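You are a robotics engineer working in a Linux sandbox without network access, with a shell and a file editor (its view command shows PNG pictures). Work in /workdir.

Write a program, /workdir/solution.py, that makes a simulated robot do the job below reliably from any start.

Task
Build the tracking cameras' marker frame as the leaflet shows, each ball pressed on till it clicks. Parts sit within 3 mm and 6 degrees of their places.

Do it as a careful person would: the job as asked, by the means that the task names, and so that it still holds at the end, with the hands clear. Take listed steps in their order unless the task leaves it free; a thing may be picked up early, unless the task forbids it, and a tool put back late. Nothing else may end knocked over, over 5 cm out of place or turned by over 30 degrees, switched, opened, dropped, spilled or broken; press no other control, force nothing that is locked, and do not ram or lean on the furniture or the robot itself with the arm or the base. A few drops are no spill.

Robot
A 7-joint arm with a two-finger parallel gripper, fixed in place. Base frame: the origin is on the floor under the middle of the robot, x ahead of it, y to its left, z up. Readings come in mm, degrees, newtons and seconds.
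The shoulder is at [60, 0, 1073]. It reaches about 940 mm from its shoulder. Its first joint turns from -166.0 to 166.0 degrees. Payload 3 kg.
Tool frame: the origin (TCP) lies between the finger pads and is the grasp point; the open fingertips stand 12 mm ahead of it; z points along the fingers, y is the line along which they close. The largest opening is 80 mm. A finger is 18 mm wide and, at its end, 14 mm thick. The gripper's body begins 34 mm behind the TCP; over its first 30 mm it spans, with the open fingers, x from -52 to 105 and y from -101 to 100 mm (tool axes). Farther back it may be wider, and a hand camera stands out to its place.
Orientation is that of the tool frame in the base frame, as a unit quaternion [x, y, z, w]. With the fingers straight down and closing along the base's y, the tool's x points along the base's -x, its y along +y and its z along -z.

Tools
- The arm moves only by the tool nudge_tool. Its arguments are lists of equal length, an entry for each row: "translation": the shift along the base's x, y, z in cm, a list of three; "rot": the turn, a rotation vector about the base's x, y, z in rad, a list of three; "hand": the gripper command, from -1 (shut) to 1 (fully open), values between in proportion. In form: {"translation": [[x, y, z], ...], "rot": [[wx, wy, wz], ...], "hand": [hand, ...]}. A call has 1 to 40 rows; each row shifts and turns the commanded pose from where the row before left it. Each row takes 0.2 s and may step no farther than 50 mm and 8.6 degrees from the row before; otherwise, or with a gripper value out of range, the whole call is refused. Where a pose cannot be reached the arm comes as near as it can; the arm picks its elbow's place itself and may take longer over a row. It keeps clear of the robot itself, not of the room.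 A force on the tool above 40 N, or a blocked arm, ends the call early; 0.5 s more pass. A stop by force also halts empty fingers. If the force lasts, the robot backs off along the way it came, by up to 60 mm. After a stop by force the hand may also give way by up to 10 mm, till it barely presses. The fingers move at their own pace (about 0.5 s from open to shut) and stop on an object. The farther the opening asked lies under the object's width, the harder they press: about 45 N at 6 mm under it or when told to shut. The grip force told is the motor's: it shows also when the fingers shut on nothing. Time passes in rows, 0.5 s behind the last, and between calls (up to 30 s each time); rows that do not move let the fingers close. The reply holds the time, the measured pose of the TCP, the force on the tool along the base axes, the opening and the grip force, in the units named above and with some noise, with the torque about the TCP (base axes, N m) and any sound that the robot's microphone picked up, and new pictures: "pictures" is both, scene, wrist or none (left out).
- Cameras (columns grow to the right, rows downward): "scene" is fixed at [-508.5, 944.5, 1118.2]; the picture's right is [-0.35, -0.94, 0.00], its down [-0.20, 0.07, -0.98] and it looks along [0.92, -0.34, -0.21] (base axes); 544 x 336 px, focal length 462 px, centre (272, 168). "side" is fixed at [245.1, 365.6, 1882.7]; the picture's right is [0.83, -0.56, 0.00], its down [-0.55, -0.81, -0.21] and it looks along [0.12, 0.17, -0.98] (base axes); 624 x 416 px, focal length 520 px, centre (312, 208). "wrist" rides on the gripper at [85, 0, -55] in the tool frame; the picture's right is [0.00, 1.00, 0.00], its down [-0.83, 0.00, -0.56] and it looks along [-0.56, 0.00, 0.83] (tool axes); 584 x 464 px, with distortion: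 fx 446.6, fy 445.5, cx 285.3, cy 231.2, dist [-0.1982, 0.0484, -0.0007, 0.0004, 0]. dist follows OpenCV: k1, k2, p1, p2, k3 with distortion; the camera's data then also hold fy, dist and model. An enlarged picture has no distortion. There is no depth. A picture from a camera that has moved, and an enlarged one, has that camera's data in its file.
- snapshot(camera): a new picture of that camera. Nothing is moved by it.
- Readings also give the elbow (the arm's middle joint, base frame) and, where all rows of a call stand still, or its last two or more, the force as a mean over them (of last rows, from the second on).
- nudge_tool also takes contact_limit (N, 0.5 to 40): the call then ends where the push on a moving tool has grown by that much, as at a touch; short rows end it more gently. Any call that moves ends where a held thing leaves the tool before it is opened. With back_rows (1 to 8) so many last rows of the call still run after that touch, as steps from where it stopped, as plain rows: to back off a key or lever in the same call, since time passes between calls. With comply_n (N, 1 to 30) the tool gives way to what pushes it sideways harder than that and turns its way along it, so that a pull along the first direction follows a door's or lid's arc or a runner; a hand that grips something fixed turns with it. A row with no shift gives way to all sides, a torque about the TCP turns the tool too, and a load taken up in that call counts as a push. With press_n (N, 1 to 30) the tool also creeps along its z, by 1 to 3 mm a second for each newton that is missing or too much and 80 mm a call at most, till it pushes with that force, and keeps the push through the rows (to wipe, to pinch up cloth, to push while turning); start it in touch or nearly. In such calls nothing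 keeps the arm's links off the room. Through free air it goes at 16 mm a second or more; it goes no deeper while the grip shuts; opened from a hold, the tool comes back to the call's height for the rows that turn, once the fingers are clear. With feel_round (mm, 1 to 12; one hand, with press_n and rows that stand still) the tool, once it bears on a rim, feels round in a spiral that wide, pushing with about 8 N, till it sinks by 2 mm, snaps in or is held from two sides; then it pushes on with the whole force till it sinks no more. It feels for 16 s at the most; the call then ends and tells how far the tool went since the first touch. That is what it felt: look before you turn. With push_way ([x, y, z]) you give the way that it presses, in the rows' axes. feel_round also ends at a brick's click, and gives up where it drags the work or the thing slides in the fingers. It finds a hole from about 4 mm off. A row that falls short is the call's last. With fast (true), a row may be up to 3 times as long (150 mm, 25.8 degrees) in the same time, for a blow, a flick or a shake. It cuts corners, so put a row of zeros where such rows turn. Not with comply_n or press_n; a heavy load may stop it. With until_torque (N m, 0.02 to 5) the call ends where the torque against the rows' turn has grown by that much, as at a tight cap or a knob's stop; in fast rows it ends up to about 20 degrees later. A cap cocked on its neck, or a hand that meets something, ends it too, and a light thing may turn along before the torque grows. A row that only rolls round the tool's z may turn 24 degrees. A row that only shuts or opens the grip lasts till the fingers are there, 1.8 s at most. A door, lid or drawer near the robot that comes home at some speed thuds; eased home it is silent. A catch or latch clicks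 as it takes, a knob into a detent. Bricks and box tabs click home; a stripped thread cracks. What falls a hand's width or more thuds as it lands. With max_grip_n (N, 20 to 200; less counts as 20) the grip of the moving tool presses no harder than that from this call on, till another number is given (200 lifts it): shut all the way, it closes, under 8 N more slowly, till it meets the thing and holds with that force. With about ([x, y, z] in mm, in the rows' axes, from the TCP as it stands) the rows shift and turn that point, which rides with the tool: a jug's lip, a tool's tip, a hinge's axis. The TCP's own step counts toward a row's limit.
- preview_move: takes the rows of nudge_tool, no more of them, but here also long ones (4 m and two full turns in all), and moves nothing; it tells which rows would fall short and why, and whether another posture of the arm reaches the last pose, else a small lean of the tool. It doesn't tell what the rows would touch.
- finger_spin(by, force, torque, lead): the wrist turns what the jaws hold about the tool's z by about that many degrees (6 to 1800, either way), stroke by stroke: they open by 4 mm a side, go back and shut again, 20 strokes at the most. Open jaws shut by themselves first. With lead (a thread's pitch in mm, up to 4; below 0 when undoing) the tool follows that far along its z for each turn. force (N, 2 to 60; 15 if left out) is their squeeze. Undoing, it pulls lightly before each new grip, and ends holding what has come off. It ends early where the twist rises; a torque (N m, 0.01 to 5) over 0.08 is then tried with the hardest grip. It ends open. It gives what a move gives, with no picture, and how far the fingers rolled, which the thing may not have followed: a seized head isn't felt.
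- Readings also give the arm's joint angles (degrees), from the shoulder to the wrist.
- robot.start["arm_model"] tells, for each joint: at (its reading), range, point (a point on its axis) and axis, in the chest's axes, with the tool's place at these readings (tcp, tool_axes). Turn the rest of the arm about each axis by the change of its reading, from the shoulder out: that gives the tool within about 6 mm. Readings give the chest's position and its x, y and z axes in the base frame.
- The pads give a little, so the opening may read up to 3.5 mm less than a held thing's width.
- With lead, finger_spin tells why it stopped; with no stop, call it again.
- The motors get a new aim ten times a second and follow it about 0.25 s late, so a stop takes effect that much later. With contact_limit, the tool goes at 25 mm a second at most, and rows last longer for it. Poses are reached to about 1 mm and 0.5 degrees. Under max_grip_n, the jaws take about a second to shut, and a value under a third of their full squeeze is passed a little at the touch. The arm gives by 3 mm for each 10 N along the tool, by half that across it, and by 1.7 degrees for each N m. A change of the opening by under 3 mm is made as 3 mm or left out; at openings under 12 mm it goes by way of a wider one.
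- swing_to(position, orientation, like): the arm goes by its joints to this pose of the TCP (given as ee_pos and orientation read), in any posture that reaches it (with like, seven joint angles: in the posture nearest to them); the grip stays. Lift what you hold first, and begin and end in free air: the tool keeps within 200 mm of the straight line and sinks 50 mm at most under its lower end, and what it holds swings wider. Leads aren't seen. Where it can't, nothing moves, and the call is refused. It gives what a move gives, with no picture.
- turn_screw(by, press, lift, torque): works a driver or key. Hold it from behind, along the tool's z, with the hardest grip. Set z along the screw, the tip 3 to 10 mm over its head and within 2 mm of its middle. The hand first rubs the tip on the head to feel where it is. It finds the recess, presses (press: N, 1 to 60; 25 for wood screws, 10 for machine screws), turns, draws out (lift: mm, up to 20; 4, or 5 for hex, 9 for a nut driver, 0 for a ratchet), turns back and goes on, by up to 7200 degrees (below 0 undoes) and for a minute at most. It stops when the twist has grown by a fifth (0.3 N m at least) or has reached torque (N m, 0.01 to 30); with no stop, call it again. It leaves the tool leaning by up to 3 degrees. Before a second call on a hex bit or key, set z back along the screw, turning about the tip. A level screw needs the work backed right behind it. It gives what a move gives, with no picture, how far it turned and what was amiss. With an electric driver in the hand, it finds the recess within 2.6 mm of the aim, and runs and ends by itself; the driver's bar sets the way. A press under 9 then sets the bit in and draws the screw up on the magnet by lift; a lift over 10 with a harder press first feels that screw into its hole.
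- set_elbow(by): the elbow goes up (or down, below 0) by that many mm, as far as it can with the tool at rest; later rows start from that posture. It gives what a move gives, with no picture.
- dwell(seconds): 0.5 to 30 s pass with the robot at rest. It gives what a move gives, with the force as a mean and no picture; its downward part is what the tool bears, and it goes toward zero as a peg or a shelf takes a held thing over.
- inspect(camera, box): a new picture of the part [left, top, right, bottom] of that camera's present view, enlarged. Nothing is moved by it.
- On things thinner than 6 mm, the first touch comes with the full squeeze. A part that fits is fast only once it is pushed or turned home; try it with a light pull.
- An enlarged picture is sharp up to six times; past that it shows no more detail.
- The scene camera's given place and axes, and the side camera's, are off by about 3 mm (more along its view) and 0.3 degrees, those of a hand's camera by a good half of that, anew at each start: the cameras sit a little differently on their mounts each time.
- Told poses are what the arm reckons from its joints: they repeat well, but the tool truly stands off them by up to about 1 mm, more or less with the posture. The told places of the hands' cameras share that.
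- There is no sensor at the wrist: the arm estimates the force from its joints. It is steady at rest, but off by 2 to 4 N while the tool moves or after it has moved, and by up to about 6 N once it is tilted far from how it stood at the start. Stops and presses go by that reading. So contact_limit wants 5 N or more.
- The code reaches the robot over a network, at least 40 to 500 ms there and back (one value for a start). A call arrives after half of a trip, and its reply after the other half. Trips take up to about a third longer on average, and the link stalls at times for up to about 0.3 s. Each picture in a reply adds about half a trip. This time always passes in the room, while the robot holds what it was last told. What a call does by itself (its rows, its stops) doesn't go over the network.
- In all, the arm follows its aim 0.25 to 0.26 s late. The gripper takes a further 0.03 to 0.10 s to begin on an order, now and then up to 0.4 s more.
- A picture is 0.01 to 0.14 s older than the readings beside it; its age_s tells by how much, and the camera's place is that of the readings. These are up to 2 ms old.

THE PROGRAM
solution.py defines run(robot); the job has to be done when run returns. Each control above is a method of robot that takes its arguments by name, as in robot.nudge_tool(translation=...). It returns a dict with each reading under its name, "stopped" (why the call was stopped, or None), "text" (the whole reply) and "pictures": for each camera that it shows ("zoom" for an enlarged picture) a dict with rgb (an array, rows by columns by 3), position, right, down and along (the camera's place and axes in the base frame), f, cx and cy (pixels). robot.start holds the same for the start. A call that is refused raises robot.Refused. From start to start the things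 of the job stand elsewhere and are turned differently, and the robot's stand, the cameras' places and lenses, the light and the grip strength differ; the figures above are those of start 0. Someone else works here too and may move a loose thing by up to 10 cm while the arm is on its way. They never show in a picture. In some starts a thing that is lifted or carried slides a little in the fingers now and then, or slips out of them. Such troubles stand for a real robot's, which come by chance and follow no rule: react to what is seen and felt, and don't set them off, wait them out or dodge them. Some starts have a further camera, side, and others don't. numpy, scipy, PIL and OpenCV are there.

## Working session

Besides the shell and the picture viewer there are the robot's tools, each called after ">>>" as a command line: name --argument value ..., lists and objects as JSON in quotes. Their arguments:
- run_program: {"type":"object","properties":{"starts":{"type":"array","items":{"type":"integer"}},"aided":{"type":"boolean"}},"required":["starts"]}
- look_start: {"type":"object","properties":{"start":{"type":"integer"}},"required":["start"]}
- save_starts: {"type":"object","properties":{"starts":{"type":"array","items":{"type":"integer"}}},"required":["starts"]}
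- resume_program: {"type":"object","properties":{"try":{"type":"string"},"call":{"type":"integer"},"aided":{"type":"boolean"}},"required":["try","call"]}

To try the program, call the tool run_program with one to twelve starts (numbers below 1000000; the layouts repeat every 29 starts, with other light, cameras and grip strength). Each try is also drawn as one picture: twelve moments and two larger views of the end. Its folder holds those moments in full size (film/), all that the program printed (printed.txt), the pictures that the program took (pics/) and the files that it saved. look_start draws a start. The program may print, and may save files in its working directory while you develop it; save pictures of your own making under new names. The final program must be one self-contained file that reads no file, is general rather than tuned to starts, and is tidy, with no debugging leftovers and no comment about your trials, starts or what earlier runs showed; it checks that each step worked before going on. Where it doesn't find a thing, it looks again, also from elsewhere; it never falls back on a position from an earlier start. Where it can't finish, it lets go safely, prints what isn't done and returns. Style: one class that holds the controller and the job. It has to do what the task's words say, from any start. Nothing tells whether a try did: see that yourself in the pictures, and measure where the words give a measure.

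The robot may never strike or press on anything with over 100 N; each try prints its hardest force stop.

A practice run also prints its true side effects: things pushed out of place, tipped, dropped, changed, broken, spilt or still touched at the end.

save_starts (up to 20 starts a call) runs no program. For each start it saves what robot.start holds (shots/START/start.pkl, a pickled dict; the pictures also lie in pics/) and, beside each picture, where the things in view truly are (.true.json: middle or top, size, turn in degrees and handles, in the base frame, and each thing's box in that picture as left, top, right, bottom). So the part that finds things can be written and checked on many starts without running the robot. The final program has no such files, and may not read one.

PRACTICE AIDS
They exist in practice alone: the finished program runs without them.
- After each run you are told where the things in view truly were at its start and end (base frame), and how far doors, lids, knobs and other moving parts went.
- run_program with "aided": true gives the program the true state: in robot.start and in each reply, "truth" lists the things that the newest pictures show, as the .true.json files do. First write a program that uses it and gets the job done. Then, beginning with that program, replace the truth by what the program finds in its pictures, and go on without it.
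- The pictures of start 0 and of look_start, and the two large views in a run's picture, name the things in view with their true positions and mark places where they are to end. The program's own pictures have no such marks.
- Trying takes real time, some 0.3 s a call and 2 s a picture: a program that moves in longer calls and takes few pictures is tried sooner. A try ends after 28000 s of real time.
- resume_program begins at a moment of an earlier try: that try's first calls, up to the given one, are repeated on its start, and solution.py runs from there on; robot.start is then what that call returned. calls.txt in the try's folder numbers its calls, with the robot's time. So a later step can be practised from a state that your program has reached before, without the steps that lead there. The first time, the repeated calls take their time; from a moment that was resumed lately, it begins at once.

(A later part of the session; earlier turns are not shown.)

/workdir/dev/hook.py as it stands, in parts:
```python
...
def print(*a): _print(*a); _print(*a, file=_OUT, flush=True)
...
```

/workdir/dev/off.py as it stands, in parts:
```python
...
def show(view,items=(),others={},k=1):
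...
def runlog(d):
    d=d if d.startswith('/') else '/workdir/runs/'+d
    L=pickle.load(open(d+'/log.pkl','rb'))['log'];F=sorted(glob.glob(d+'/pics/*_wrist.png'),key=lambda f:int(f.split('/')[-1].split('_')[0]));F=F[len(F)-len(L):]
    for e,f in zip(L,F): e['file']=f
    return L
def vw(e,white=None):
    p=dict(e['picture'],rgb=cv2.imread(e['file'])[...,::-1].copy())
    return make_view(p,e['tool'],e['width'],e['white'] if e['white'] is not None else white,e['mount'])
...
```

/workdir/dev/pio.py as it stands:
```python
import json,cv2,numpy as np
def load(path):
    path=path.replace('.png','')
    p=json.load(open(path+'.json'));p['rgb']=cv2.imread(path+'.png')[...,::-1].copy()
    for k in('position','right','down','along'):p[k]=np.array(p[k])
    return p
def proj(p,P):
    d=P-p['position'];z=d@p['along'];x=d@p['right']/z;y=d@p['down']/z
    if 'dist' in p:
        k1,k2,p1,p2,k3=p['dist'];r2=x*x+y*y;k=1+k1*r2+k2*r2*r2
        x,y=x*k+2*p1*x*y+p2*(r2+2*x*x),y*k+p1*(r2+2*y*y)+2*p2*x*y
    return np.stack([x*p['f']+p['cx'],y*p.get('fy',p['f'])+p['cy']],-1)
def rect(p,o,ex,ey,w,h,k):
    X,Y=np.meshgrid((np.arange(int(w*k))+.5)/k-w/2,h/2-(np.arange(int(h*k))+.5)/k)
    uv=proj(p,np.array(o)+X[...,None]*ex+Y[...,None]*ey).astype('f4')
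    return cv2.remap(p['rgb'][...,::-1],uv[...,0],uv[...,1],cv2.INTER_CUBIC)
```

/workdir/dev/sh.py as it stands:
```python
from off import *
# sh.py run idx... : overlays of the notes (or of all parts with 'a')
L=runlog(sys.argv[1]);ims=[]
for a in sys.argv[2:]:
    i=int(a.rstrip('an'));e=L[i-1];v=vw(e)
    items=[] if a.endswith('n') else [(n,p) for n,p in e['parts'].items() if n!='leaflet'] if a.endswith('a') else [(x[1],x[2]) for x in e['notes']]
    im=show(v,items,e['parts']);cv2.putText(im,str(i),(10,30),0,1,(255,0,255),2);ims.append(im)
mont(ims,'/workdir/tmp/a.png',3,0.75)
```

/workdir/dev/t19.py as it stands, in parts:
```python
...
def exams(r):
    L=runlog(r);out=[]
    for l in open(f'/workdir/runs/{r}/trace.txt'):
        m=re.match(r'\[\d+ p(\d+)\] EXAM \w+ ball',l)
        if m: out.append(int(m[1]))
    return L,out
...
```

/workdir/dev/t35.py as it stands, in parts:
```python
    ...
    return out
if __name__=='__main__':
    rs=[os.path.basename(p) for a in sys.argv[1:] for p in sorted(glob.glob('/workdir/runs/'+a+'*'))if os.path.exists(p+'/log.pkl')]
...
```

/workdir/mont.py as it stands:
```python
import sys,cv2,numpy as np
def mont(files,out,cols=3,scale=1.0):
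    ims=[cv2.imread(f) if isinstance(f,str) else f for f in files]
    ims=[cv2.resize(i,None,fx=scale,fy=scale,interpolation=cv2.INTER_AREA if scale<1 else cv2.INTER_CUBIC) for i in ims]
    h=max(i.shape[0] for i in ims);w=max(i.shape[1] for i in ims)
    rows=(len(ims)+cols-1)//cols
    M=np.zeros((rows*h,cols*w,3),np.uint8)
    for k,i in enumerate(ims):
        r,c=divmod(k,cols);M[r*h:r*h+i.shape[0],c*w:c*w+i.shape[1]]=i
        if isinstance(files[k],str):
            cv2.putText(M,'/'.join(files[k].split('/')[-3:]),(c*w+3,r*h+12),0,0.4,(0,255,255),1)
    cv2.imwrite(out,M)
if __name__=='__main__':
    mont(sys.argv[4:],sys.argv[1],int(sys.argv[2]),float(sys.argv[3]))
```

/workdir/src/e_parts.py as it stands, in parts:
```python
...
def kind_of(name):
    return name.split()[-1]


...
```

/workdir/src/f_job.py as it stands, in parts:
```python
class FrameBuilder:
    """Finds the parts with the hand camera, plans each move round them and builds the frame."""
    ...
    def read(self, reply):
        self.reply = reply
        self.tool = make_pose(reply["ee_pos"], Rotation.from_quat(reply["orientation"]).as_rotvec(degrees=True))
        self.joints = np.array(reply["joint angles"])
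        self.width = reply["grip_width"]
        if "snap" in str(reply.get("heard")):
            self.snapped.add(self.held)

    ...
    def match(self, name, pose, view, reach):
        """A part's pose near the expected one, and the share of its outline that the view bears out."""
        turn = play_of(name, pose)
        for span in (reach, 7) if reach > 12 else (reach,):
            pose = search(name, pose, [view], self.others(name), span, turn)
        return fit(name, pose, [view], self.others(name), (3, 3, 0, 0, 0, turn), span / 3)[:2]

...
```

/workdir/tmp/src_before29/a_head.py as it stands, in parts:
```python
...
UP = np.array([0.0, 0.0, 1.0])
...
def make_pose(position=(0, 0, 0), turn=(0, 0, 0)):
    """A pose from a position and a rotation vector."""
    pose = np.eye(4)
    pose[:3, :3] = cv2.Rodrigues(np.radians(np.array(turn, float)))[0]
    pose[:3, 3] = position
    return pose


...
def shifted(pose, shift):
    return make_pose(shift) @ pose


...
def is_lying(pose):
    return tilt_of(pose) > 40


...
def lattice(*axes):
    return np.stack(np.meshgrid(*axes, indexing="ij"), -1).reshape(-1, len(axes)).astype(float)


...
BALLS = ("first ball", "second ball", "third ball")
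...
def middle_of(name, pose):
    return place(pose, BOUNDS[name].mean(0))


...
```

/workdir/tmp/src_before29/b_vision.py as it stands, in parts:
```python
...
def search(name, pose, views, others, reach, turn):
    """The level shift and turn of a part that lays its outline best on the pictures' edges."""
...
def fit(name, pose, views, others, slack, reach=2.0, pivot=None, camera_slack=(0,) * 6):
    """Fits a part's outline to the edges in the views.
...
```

View /workdir/tmp/a.png

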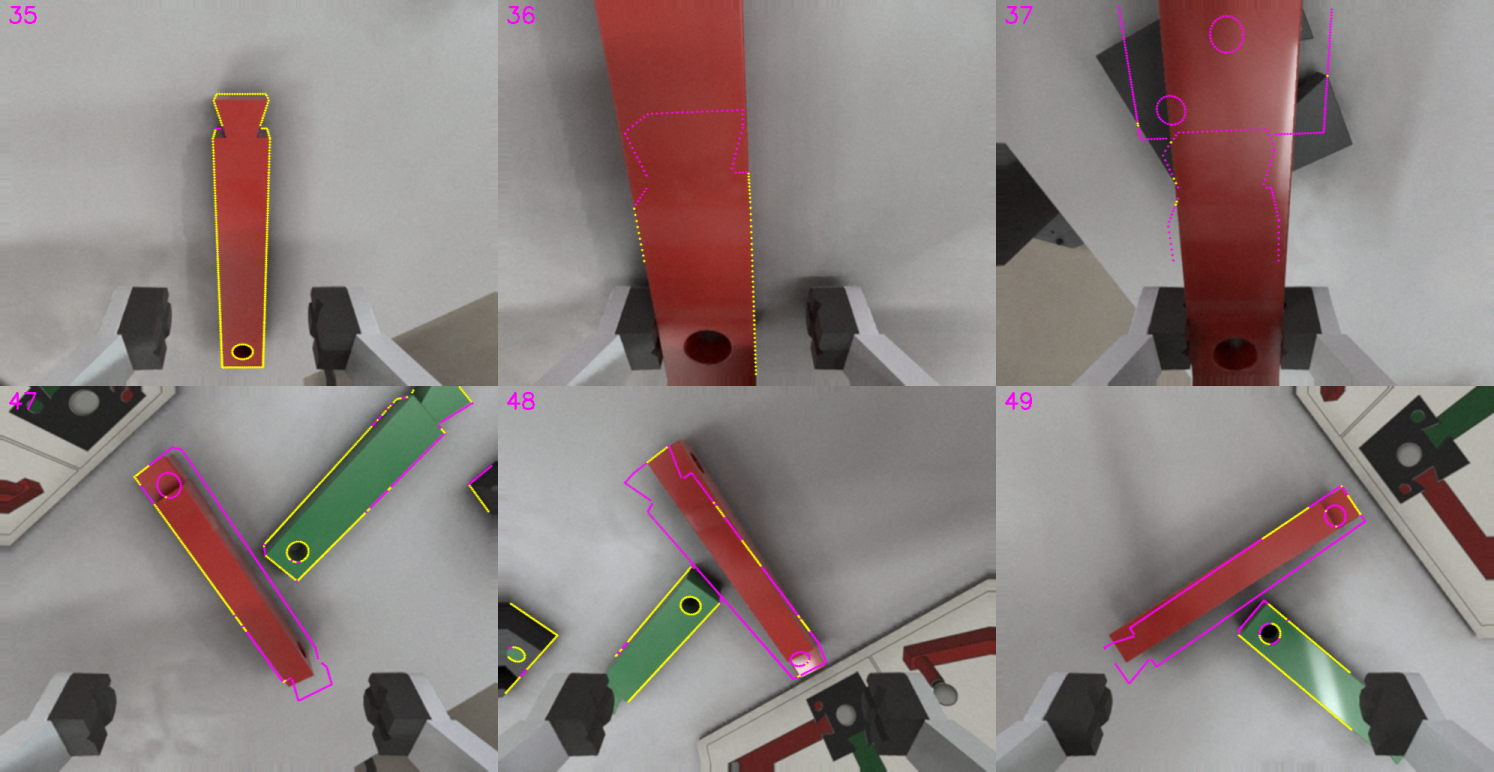

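```bash
cd /workdir && python - <<'EOF'
import glob,re,collections,numpy as np
S=collections.defaultdict(list)
for f in glob.glob('runs/02[6-9]_*/trace.txt')+glob.glob('runs/030_*/trace.txt'):
    L=open(f).read().split('\n')
    for i,l in enumerate(L):
        m=re.search(r'p(\d+)\]    loc (.*) 1 d \[(.*?)\].* sup ([\d.]+)',l)
        if not m: continue
        st='hover' if 'TAKE' in L[i-1] else 'down' if 'TAKE' in L[i-2] and ' loc ' in L[i-1] else 'base' if ' grip ' in L[i-1] else 'after'
        S[(m[2].split()[-1],st)].append((float(m[4]),round(float(np.linalg.norm([float(x) for x in m[3].split()])),1),f.split('/')[1].replace('_start','_')+':'+m[1]))
for k,v in sorted(S.items()):
    v.sort();print(k,len(v),'low',[(a,b,c) for a,b,c in v[:4]],'5%',v[len(v)//20][0],'maxd',sorted((b,a) for a,b,c in v)[-3:])
EOF
grep -n "second ball" runs/030_start100/trace.txt | head -12 | cut -c1-170;  sed -n '/TAKE (.blue post/,$p' runs/030_start102/trace.txt | head -16 | cut -c1-170
```

```text
('arm', 'after') 96 low [(0.88, 0.7, '030_105:40'), (0.89, 0.5, '029_90:31'), (0.89, 0.6, '030_101:43'), (0.89, 0.8, '030_106:31')] 5% 0.9 maxd [(1.5, 0.91), (1.5, 1.0), (1.8, 0.95)]
('arm', 'base') 260 low [(0.55, 0.8, '028_77:64'), (0.57, 0.6, '030_106:52'), (0.58, 0.2, '028_70:66'), (0.62, 0.1, '029_93:107')] 5% 0.79 maxd [(2.5, 1.0), (2.5, 1.0), (2.6, 0.69)]
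('arm', 'down') 96 low [(0.47, 12.0, '030_104:36'), (0.54, 1.3, '027_61:75'), (0.62, 0.7, '027_61:69'), (0.65, 0.2, '028_86:48')] 5% 0.67 maxd [(1.0, 1.0), (1.3, 0.54), (12.0, 0.47)]
('arm', 'hover') 136 low [(0.41, 3.7, '029_93:53'), (0.55, 1.7, '029_93:26'), (0.59, 2.8, '030_101:26'), (0.63, 0.9, '028_86:23')] 5% 0.69 maxd [(12.4, 0.95), (16.1, 0.92), (16.6, 1.0)]
('ball', 'after') 141 low [(0.53, 1.0, '029_96:73'), (0.56, 0.7, '028_78:87'), (0.57, 0.2, '029_92:67'), (0.57, 0.3, '030_107:80')] 5% 0.63 maxd [(1.3, 0.94), (1.5, 0.65), (1.6, 0.97)]
('ball', 'down') 129 low [(0.85, 0.5, '030_100:113'), (0.89, 0.2, '030_105:60'), (0.89, 0.6, '028_70:69'), (0.9, 0.2, '028_74:73')] 5% 0.9 maxd [(0.8, 0.9), (1.2, 0.96), (2.6, 0.94)]
('ball', 'hover') 149 low [(0.32, 0.9, '028_81:118'), (0.72, 0.5, '028_81:81'), (0.76, 0.4, '028_71:82'), (0.85, 1.1, '029_87:94')] 5% 0.89 maxd [(3.1, 1.0), (3.6, 1.0), (18.3, 0.86)]
('block', 'after') 70 low [(0.25, 4.9, '027_63:14'), (0.44, 7.3, '026_47:14'), (0.47, 4.4, '026_51:14'), (0.48, 13.6, '027_61:56')] 5% 0.48 maxd [(7.3, 0.44), (8.8, 0.93), (13.6, 0.48)]
('block', 'base') 424 low [(0.56, 0.2, '029_92:41'), (0.56, 0.2, '029_92:42'), (0.57, 0.5, '029_92:40'), (0.65, 0.3, '027_58:61')] 5% 0.76 maxd [(2.1, 0.91), (2.6, 0.85), (2.9, 0.92)]
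('block', 'down') 49 low [(0.38, 0.3, '027_62:36'), (0.49, 0.5, '029_91:27'), (0.58, 1.8, '028_70:33'), (0.59, 0.4, '030_102:24')] 5% 0.58 maxd [(0.8, 1.0), (1.8, 0.58), (2.0, 0.75)]
('block', 'hover') 61 low [(0.89, 1.1, '030_100:55'), (0.89, 1.2, '030_100:46'), (0.89, 1.6, '027_68:23'), (0.9, 0.7, '029_88:23')] 5% 0.9 maxd [(2.8, 0.94), (3.2, 0.94), (3.6, 0.94)]
('post', 'after') 142 low [(0.89, 1.4, '026_53:49'), (0.9, 0.1, '030_100:78'), (0.92, 0.5, '030_110:55'), (0.93, 0.1, '027_60:62')] 5% 0.93 maxd [(1.4, 1.0), (1.4, 1.0), (2.3, 1.0)]
('post', 'base') 401 low [(0.83, 0.6, '029_92:64'), (0.85, 0.5, '028_79:78'), (0.87, 0.4, '028_86:81'), (0.88, 0.3, '027_60:79')] 5% 0.91 maxd [(2.3, 1.0), (2.5, 1.0), (2.9, 0.99)]
('post', 'down') 134 low [(0.44, 0.8, '027_63:59'), (0.65, 0.7, '027_68:45'), (0.68, 0.1, '027_62:57'), (0.7, 0.8, '030_105:48')] 5% 0.73 maxd [(0.8, 0.7), (0.8, 1.0), (1.0, 0.81)]
('post', 'hover') 156 low [(0.64, 0.6, '030_102:73'), (0.73, 0.9, '026_54:80'), (0.79, 2.7, '026_53:44'), (0.8, 0.9, '027_63:58')] 5% 0.82 maxd [(3.5, 1.0), (3.9, 1.0), (4.2, 1.0)]
124:[719 p96] TAKE ('second ball',) () cost 0.6 cpu 0.0 grip [ 0.   0.  18.5] tilt 10 [588.67 341.98] -46 -> [343.2  442.71] -32
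125:[722 p97]    loc second ball 1 d [-1.27  1.48  0.  ] 0.00 sup 0.93 z 22.00
126:[728 p98]    loc second ball 1 d [-0.02 -0.11  0.  ] 0.00 sup 0.93 z 22.00
129:Setback: the second ball cannot be seen between the fingers.
130:[747 p99] PARK ('second ball',) (0,) cost 0.4 cpu 0.6 grip [ 0.   0.  18.5] tilt 10 [343.19 442.87] -107 -> [263.19 542.87] -107
132:Setback: the second ball cannot be seen between the fingers.
135:[823 p111] EXAM second ball [267.16 543.4  789.33] yaw -0 tilt 0 cpu 5 TRUE ((0, 0, 0),)
136:[823 p111] TAKE ('second ball',) () cost 0.2 cpu 0.0 grip [ 0.   0.  18.5] tilt 10 [267.16 543.4 ] -120 -> [342.94 442.3 ] -122
137:[832 p112]    loc second ball 1 d [-0.2  -0.32  0.  ] -0.00 sup 0.90 z 0.00
138:[838 p113]    loc second ball 1 d [-0.26 -0.37  0.  ] 0.00 sup 0.85 z 0.00
141:[849 p114]    grip second ball d [-0.37  0.02 -0.  ] [ 0.07  0.01 -0.  ] tcp [-0.09  0.09 17.74] 
143:[851 p115]    grip second ball d [-0.02  0.   -0.  ] [ 0.01  0.01 -0.  ] tcp [-0.08  0.09 17.74] 
[249 p37] TAKE ('blue post',) () cost 0.1 cpu 0.0 grip [ 0.  0. 89.] tilt 10 [503.01 463.85] -13 -> [270.72 706.38] -10
[254 p38]    loc blue post 1 d [-1.23 -0.63  0.  ] 0.00 sup 0.96 z 6.00
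[260 p39]    loc blue post 1 d [-0.13 -0.22  0.  ] 0.00 sup 0.99 z 6.00
[264 p39]    width 16.4 F [-1.9, 1.4, 1.0] q [  46   29    2  111  -16   36 -107]
[273 p39]    rows True 26 z 26/75 dq [-5.  1.  7. -1. -5.  1.  3.]
[274 p40]    grip blue post d [ 32.16  -3.11 -13.05] [ -0.86 -16.49  -0.02] tcp [ -2.2    0.72 106.99] LOOSE
[274 p40]    loc block 1 d [ 0.15 -1.17  0.  ] -0.27 sup 0.92 z 0.00
[277 p41]    grip blue post d [ 0.27 -0.15 -5.63] [-0.17 -0.06 -0.  ] tcp [ -2.35   0.53 112.62] LOOSE
[277 p41]    loc block 1 d [-0.11  0.19  0.  ] -0.01 sup 0.91 z 0.00
[278 p42]    grip blue post d [0.74 0.07 1.14] [ 0.03 -0.34 -0.  ] tcp [ -2.42   0.52 111.49] LOOSE
[278 p42]    loc block 1 d [-0.07 -0.03  0.  ] 0.04 sup 0.91 z 0.00
[292 p42]    STOP stopped in row 1: the force on the tool passed its limit at 42 N (the readings are from after the stop); the commanded pose is now the measured one None
[295 p42]    sink 0.1/6.0 lag 4.2 F [-1.9, 0.4, 10.5] drift [0.1 0.2] from [0.73 1.36 1.91] [ 1.83 -1.29 -0.39]
[298 p43]    grip blue post d [ 1.2  -0.83  2.43] [-0.51 -0.8  -0.  ] tcp [ -2.09   0.38 109.11] LOOSE
[298 p43]    loc block 1 d [-0.08 -0.1   0.  ] 0.00 sup 0.91 z 0.00
[306 p43]    STOP stopped in row 1: the force on the tool passed its limit at 41 N (the readings are from after the stop); the commanded pose is now the measured one None
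```

```bash
cd /workdir/dev && cat > z3.py <<'EOF'
from off import *
ims=[];C={}
for a in sys.argv[1:]:
    r,i=a.split(':');L=C.setdefault(r,runlog(r));e=L[int(i)-1];n=e['held'];v=vw(e)
    P=[x[2] for x in e['notes'] if x[0]=='grip'] or [e['parts'][n]]
    im=show(v,[(n,P[0])],e['parts'],1)[130:,150:510].copy();cv2.putText(im,a[-7:],(10,30),0,.8,(255,0,255),2);ims.append(im)
mont(ims,'/workdir/tmp/a.png',3,1.1)
EOF
python z3.py 030_start100:99 030_start100:100 030_start100:114 030_start102:40 030_start102:42 030_start102:45
```

```text
(no output)
```

View /workdir/tmp/a.png

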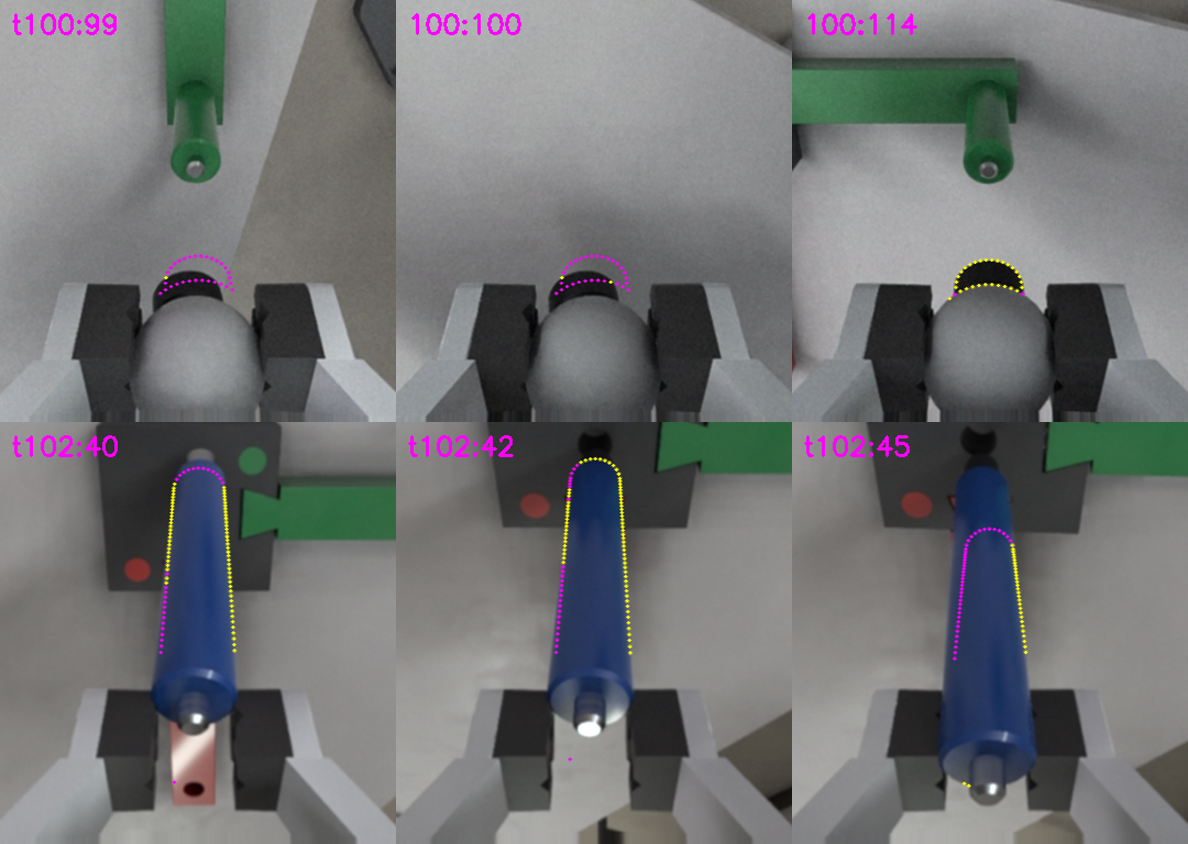

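```bash
cd /workdir/dev && cat > t36.py <<'EOF'
from off import *
ims=[];C={}
for a in sys.argv[1:]:
    r,i=a.split(':');L=C.setdefault(r,runlog(r));e=L[int(i)-1];n=e['held'];v=vw(e);v=v._replace(valid=np.ones_like(v.valid))
    k=int(i)-1
    while L[k]['held']: k-=1
    P0=e['tool']@L[k+1]['grip'];piv=make_pose(e['tool'][:3,3])@shifted(P0,-P0[:3,3]);oth={k:p for k,p in e['parts'].items() if k!=n}
    R=[];t=time.time()
    S=lattice((-3,0,4),(-10,0,10),(-30,-12,0,12)) if n in BALLS else lattice(range(14,36,5),[0],range(-24,25,6))
    for dz,ro,pi in S:
        Q,s,_=fit(n,piv@make_pose(turn=(ro,pi,0))@make_pose(-dz*UP)@np.linalg.inv(piv)@P0,[v],oth,(3,.5,3,6,8,0) if n in BALLS else (2,1,4,1,5,0),2.5 if n in BALLS else 4,piv);R.append((s,Q,(dz,ro,pi)))
    R.sort(key=lambda r:-r[0]);print(a,round(time.time()-t,1))
    for s,Q,st in R[:8:2]: print('  ',round(s,2),np.array(st),'tcp',(np.linalg.inv(Q)@e['tool'])[:3,3],'rot',Rotation.from_matrix((np.linalg.inv(P0)@Q)[:3,:3]).as_rotvec(degrees=True),'foot',(np.linalg.inv(piv)@Q)[:3,3])
    im=show(v,[(n,R[0][1])],oth,1)[130:,150:510].copy();cv2.putText(im,a[-7:],(10,30),0,.8,(255,0,255),2);ims.append(im)
mont(ims,'/workdir/tmp/a.png',3,1.1)
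EOF
python t36.py 030_start100:99 030_start102:40 030_start102:41 030_start102:42 030_start102:43 030_start102:45
```

```text
030_start100:99 1.1
   0.86 [-3.  0.  0.] tcp [ 1.52 -0.22 16.43] rot [5.51 0.85 0.  ] foot [ -1.76   1.8  -16.31]
   0.84 [ -3. -10.  12.] tcp [ 1.45 -0.26 16.38] rot [5.18 1.18 0.65] foot [ -1.8    1.72 -16.25]
   0.83 [ -3. -10.   0.] tcp [ 1.48 -0.24 16.38] rot [5.29 0.98 0.09] foot [ -1.76   1.74 -16.26]
   0.82 [ 0.  0. 12.] tcp [ 1.75 -0.22 16.73] rot [5.69 0.9  0.6 ] foot [ -2.02   1.85 -16.6 ]
030_start102:40 0.8
   1.0 [ 29.   0. -24.] tcp [ -7.59   0.08 117.02] rot [ -1.54 -11.99   0.33] foot [  31.74   -3.07 -112.85]
   1.0 [ 29.   0. -12.] tcp [ -7.77   0.05 116.92] rot [ -1.54 -11.88   0.16] foot [  31.67   -3.08 -112.78]
   1.0 [29.  0.  0.] tcp [ -7.93   0.02 116.82] rot [ -1.52 -11.79  -0.  ] foot [  31.64   -3.08 -112.69]
   1.0 [29.  0. 12.] tcp [ -8.1   -0.01 116.71] rot [ -1.51 -11.68  -0.16] foot [  31.54   -3.08 -112.62]
030_start102:41 1.0
   0.96 [29.  0. 12.] tcp [ -8.33  -0.05 116.43] rot [ -1.48 -11.66  -0.16] foot [  31.68   -2.97 -112.31]
   0.95 [ 29.   0. -24.] tcp [ -7.98   0.01 116.61] rot [ -1.52 -11.84   0.32] foot [  31.74   -2.95 -112.46]
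   0.95 [ 29.   0. -12.] tcp [ -8.06  -0.02 116.59] rot [ -1.51 -11.79   0.16] foot [  31.72   -2.96 -112.44]
   0.95 [ 34.   0. -18.] tcp [ -8.01  -0.   116.64] rot [ -1.52 -11.82   0.24] foot [  31.72   -2.96 -112.49]
030_start102:42 1.0
   0.95 [ 29.   0. -24.] tcp [ -8.15   0.01 116.48] rot [ -1.51 -11.76   0.32] foot [  31.72   -2.93 -112.34]
   0.95 [ 29.   0. -12.] tcp [ -8.27  -0.01 116.42] rot [ -1.5  -11.69   0.16] foot [  31.68   -2.93 -112.29]
   0.95 [ 34.   0. -18.] tcp [ -8.16  -0.   116.51] rot [ -1.5  -11.74   0.24] foot [  31.7    -2.93 -112.37]
   0.95 [34.  0. -6.] tcp [ -8.27  -0.03 116.46] rot [ -1.49 -11.68   0.08] foot [  31.67   -2.93 -112.34]
030_start102:43 1.0
   0.95 [29.  0.  0.] tcp [ -8.42  -0.12 115.43] rot [ -1.98 -11.59  -0.  ] foot [  31.43   -3.81 -111.32]
   0.95 [ 29.   0. -24.] tcp [ -8.2   -0.05 115.5 ] rot [ -2.02 -11.71   0.43] foot [  31.48   -3.81 -111.36]
   0.95 [ 29.   0. -12.] tcp [ -8.37  -0.08 115.45] rot [ -2.   -11.62   0.21] foot [  31.45   -3.81 -111.34]
   0.95 [ 34.   0. -18.] tcp [ -8.29  -0.07 115.55] rot [ -2.01 -11.64   0.32] foot [  31.44   -3.82 -111.43]
030_start102:45 1.0
   0.99 [ 14.   0. -24.] tcp [ -8.55   0.17 103.58] rot [  0.74 -13.78  -0.16] foot [ 32.98   1.08 -98.55]
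   0.99 [ 19.   0. -24.] tcp [ -8.51   0.17 103.61] rot [  0.74 -13.81  -0.16] foot [ 32.99   1.08 -98.58]
   0.99 [ 19.   0. -12.] tcp [ -8.63   0.19 103.54] rot [  0.73 -13.73  -0.08] foot [ 32.96   1.09 -98.53]
   0.99 [ 24.   0. -18.] tcp [ -8.55   0.18 103.59] rot [  0.74 -13.78  -0.12] foot [ 32.98   1.09 -98.57]
```

View /workdir/tmp/a.png

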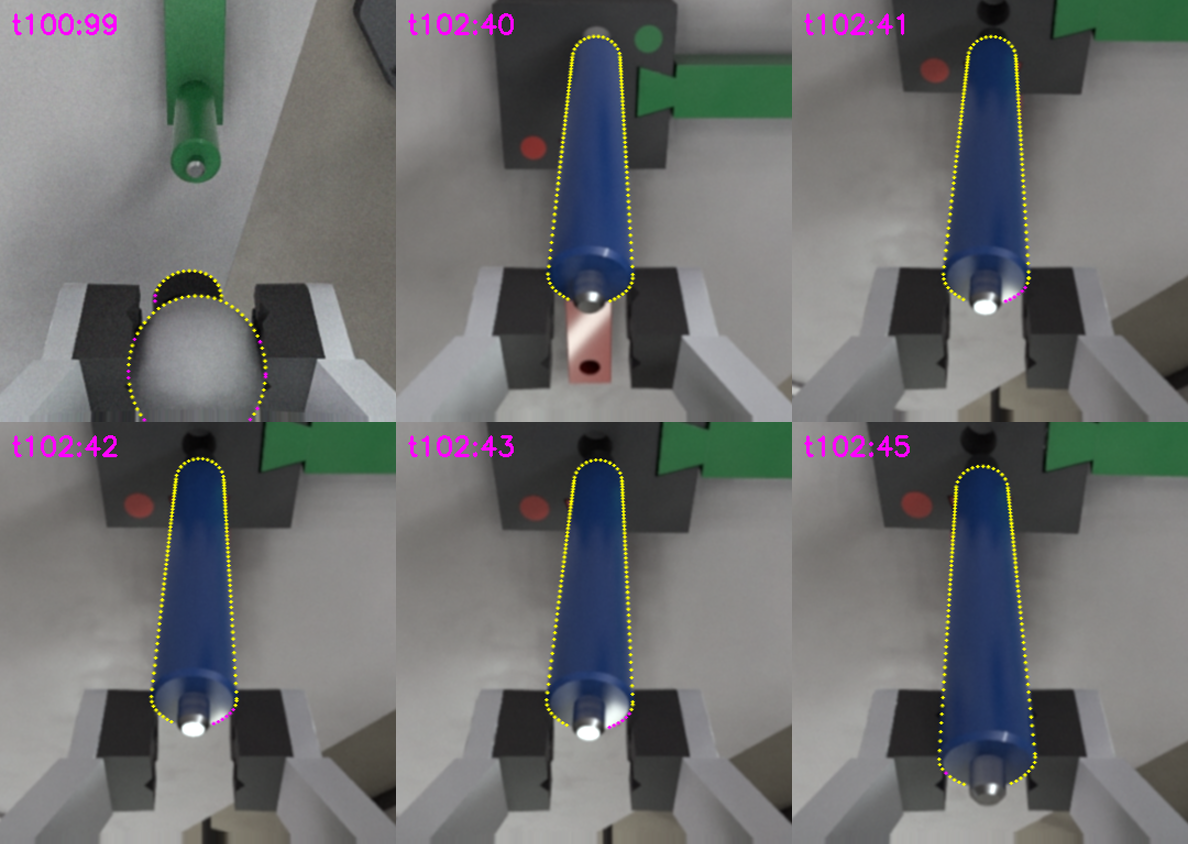

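```bash
cd /workdir && sed -n 5,60p runs/030_start100/trace.txt | grep -v "loc \|SURVEY\|SITE" | cut -c1-260 | head -24
cat > dev/t37.py <<'EOF'
from off import *
import os,re,collections
from multiprocessing import Pool
def job(r):
    L=runlog(r);T=open(f'/workdir/runs/{r}/trace.txt').read().split('\n');out=[];B=FrameBuilder.__new__(FrameBuilder)
    for i,l in enumerate(T):
        m=re.search(r'p(\d+)\]    loc (.*) 1 d',l)
        if m and 'TAKE' in T[i-2] and ' loc ' in T[i-1]:
            e=L[int(m[1])-1];n=m[2];B.parts=dict(e['parts']);P,s=B.match(n,e['parts'][n],vw(e),3)
            out.append((kind_of(n)+'L'*is_lying(P),round(s,2),round(np.linalg.norm(middle_of(n,P)-middle_of(n,e['parts'][n])),1),r.replace('_start','_')+':'+m[1]))
    return out
if __name__=='__main__':
    rs=[os.path.basename(p) for a in sys.argv[1:] for p in sorted(glob.glob('/workdir/runs/'+a+'*'))if os.path.exists(p+'/log.pkl')]
    S=collections.defaultdict(list)
    with Pool(2) as P:
        for o in P.imap(job,rs):
            for k,*x in o: S[k].append(tuple(x))
    for k,v in S.items(): v.sort();print(k,len(v),[(float(a),float(b),c) for a,b,c in v[:5]],'maxd',sorted((float(b),float(a)) for a,b,c in v)[-3:])
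EOF
cd dev; python t37.py 026 027 028 029 030
```

```text
[83 p22] TAKE ('red arm',) () cost 1.3 cpu 0.0 grip [66.  0. 16.] tilt 22 [193.28 677.53] -58 -> [502.54 423.28] 86
[125 p24]    width 25.9 F [-0.6, -0.7, 0.7] q [ 70  38   5 112  41  20  94]
[128 p24] DROP red arm at [193.31 679.27 810.4 ] from (array([228., 622., 790.]), 124.9) ['stopped in row 1: the held thing left the tool; the commanded pose is now the measured one'] ['rise', 'move', '_follow2', 'follow']
Setback: the red arm has left the fingers.
[196 p35] EXAM red arm [235.09 611.69 783.86] yaw -59 tilt 0 cpu 4 TRUE ((0, 0, 0),)
[196 p35] TAKE ('red arm',) () cost 1.4 cpu 0.0 grip [66.  0. 16.] tilt 22 [192.83 683.13] -59 -> [502.36 423.28] 86
[214 p37]    width 25.9 F [-0.9, 1.2, 0.3] q [ 71  39   5 111  42  19  95]
[216 p37] DROP red arm at [193.57 682.73 811.27] from (array([227., 626., 789.]), 213.8) ['stopped in row 1: the held thing left the tool; the commanded pose is now the measured one'] ['rise', 'move', '_follow2', 'follow']
Setback: the red arm has left the fingers.
[237 p45] TAKE ('block',) () cost 6.4 cpu 0.0 grip [25.46 25.46 15.  ] tilt 0 [500.72 399.33] 86 -> [460.72 379.33] 56
[272 p46]    STOP stopped in row 24: the force on the tool changed by as much as was asked; the commanded pose now lies on the row's line, as far along as the tool got None [0.3, 0.1, 2.1] [-0.   -2.09 16.04] []
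Setback: the fingers did not get down to the block.
[294 p54] TAKE ('block',) () cost 6.3 cpu 0.0 grip [25.46 25.46 15.  ] tilt 0 [474.94 351.11] 84 -> [454.94 371.11] 54
[343 p56]    width 45.9 F [1.0, -0.3, 2.3] q [ 42  29   2 127  -3  25 -82]
[393 p60] EXAM red arm [245.13 620.37 783.86] yaw -61 tilt 0 cpu 6 TRUE ((0, 0, 0),)
[393 p60] TAKE ('red arm',) () cost 1.5 cpu 0.0 grip [66.  0. 16.] tilt 22 [204.93 692.99] -61 -> [470.77 391.18] 58
[419 p62]    width 25.9 F [-1.3, -0.2, 3.0] q [ 70  40   5 109  39  20  98]
[428 p62]    rows True 26 z 27/75 dq [-4.  0.  5.  0. -3.  0.  2.]
[429 p63]    grip red arm d [-2.34 -1.01 -8.92] [0.03 4.92 0.18] tcp [65.83 -0.01 30.72] LOOSE
[433 p64]    grip red arm d [-0.02  0.   -0.  ] [ 0.    0.   -0.01] tcp [65.84  0.   30.72] 
[434 p65]    grip red arm d [-0.    0.01  0.  ] [-0.   -0.   -0.03] tcp [65.85  0.02 30.72] 
[443 p65]    sink 6.7/6.0 lag 0.1 F [2.6, 0.7, -1.3] drift [-0.2 -0.2] from [ 0.02 -0.03  0.21] [0.07 0.25 0.  ]
[450 p65]    sink 15.2/18.5 lag 2.9 F [0.3, -1.5, 6.1] drift [ 0.2 -0.2]
[450 p65]    home True over 0.3 [0.3, -1.5, 6.1] Nonemultiprocessing.pool.RemoteTraceback: 
"""
Traceback (most recent call last):
  File "/workdir/dev/t37.py", line 10, in job
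    out.append((kind_of(n)+'L'*is_lying(P),round(s,2),round(np.linalg.norm(middle_of(n,P)-middle_of(n,e['parts'][n])),1),r.replace('_start','_')+':'+m[1]))
                           ~~~^~~~~~~~~~~~
TypeError: can't multiply sequence by non-int of type 'numpy.bool'
"""

The above exception was the direct cause of the following exception:

Traceback (most recent call last):
  File "/workdir/dev/t37.py", line 16, in <module>
    for o in P.imap(job,rs):
             ~~~~~~^^^^^^^^
TypeError: can't multiply sequence by non-int of type 'numpy.bool'
```

```bash
cd /workdir/dev && sed -i "s/'L'\*is_lying(P)/'L'*int(is_lying(P))/" t37.py && python t37.py 026 027 028 029 030; grep -h "DROP.* arm" ../runs/0[12]*/trace.txt ../runs/030*/trace.txt | grep -v "'_follow2', 'check" | sed "s/the held thing.*measured one//" | cut -c1-200 | tail -14; python sh.py 030_start100 24 63 65
```

```text
block 49 [(0.59, 0.4, '030_102:24'), (0.62, 1.8, '028_70:33'), (0.64, 0.2, '030_109:24'), (0.65, 0.5, '027_58:32'), (0.65, 0.5, '029_91:27')] maxd [(0.8, 1.0), (1.8, 0.62), (2.0, 0.75)]
arm 96 [(0.07, 4.8, '030_104:36'), (0.54, 0.7, '027_61:69'), (0.57, 1.3, '027_61:75'), (0.69, 0.6, '028_71:33'), (0.71, 0.3, '029_87:59')] maxd [(1.0, 1.0), (1.3, 0.57), (4.8, 0.07)]
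post 131 [(0.7, 0.8, '030_105:48'), (0.71, 0.6, '030_100:80'), (0.72, 0.7, '030_102:96'), (0.76, 0.1, '029_98:45'), (0.8, 0.3, '030_108:67')] maxd [(0.8, 0.95), (0.8, 1.0), (1.0, 0.81)]
ball 126 [(0.85, 0.5, '030_100:113'), (0.89, 0.2, '030_105:60'), (0.89, 0.6, '028_70:69'), (0.9, 0.2, '028_74:73'), (0.9, 0.2, '029_89:72')] maxd [(0.7, 0.92), (0.7, 0.96), (0.7, 0.99)]
ballL 3 [(0.9, 0.6, '028_81:106'), (0.94, 1.2, '028_81:119'), (0.99, 0.5, '028_81:82')] maxd [(0.5, 0.99), (0.6, 0.9), (1.2, 0.94)]
postL 3 [(0.84, 0.7, '030_102:87'), (0.89, 0.1, '030_102:74'), (0.92, 0.4, '030_102:68')] maxd [(0.1, 0.89), (0.4, 0.92), (0.7, 0.84)]
[183 p33] DROP green arm at [442.92 563.32 812.2 ] from (array([488., 515., 791.]), 180.1) ['stopped in row 1: '] ['rise', 'move', '_follow2', 'follow']
[242 p46] DROP green arm at [419.27 497.69 810.18] from (array([495., 521., 791.]), 236.3) ['stopped in row 9: '] ['follow_corners', '<genexpr>', '_follow2', 'follow']
[203 p40] DROP green arm at [320.63 525.67 813.61] from (array([274., 636., 791.]), 198.1) ['stopped in row 9: '] ['follow_corners', '<genexpr>', '_follow2', 'follow']
[658 p83] DROP red arm at [702.98 589.63 812.74] from (array([710., 464., 791.]), 654.4) ['stopped in row 1: '] ['rise', 'move', '_follow2', 'follow']
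[745 p96] DROP red arm at [694.31 585.66 796.58] from (array([720., 461., 790.]), 742.5) ['stopped in row 5: '] ['rise', 'move', '_follow2', 'follow']
[211 p33] DROP green arm at [527.43 545.89 800.04] from (array([440., 544., 789.]), 204.9) ['stopped in row 7: '] ['follow_corners', '<genexpr>', '_follow2', 'follow']
[246 p41] DROP green arm at [329.73 736.66 801.91] from (array([400., 720., 790.]), 241.9) ['stops so far: 1, the hardest at 40 N', 'stopped in row 4: '] ['follow_corners', '<genexpr>', '_follow2', 'f
[156 p27] DROP red arm at [382.46 619.41 799.69] from (array([210., 715., 791.]), 144.8) ['stopped in row 40: '] ['follow_corners', '<genexpr>', '_follow2', 'follow']
[308 p46] DROP green arm at [339.64 606.6  812.82] from (array([388., 728., 791.]), 302.9) ['stopped in row 12: '] ['follow_corners', '<genexpr>', '_follow2', 'follow']
[128 p24] DROP red arm at [193.31 679.27 810.4 ] from (array([228., 622., 790.]), 124.9) ['stopped in row 1: '] ['rise', 'move', '_follow2', 'follow']
[216 p37] DROP red arm at [193.57 682.73 811.27] from (array([227., 626., 789.]), 213.8) ['stopped in row 1: '] ['rise', 'move', '_follow2', 'follow']
```

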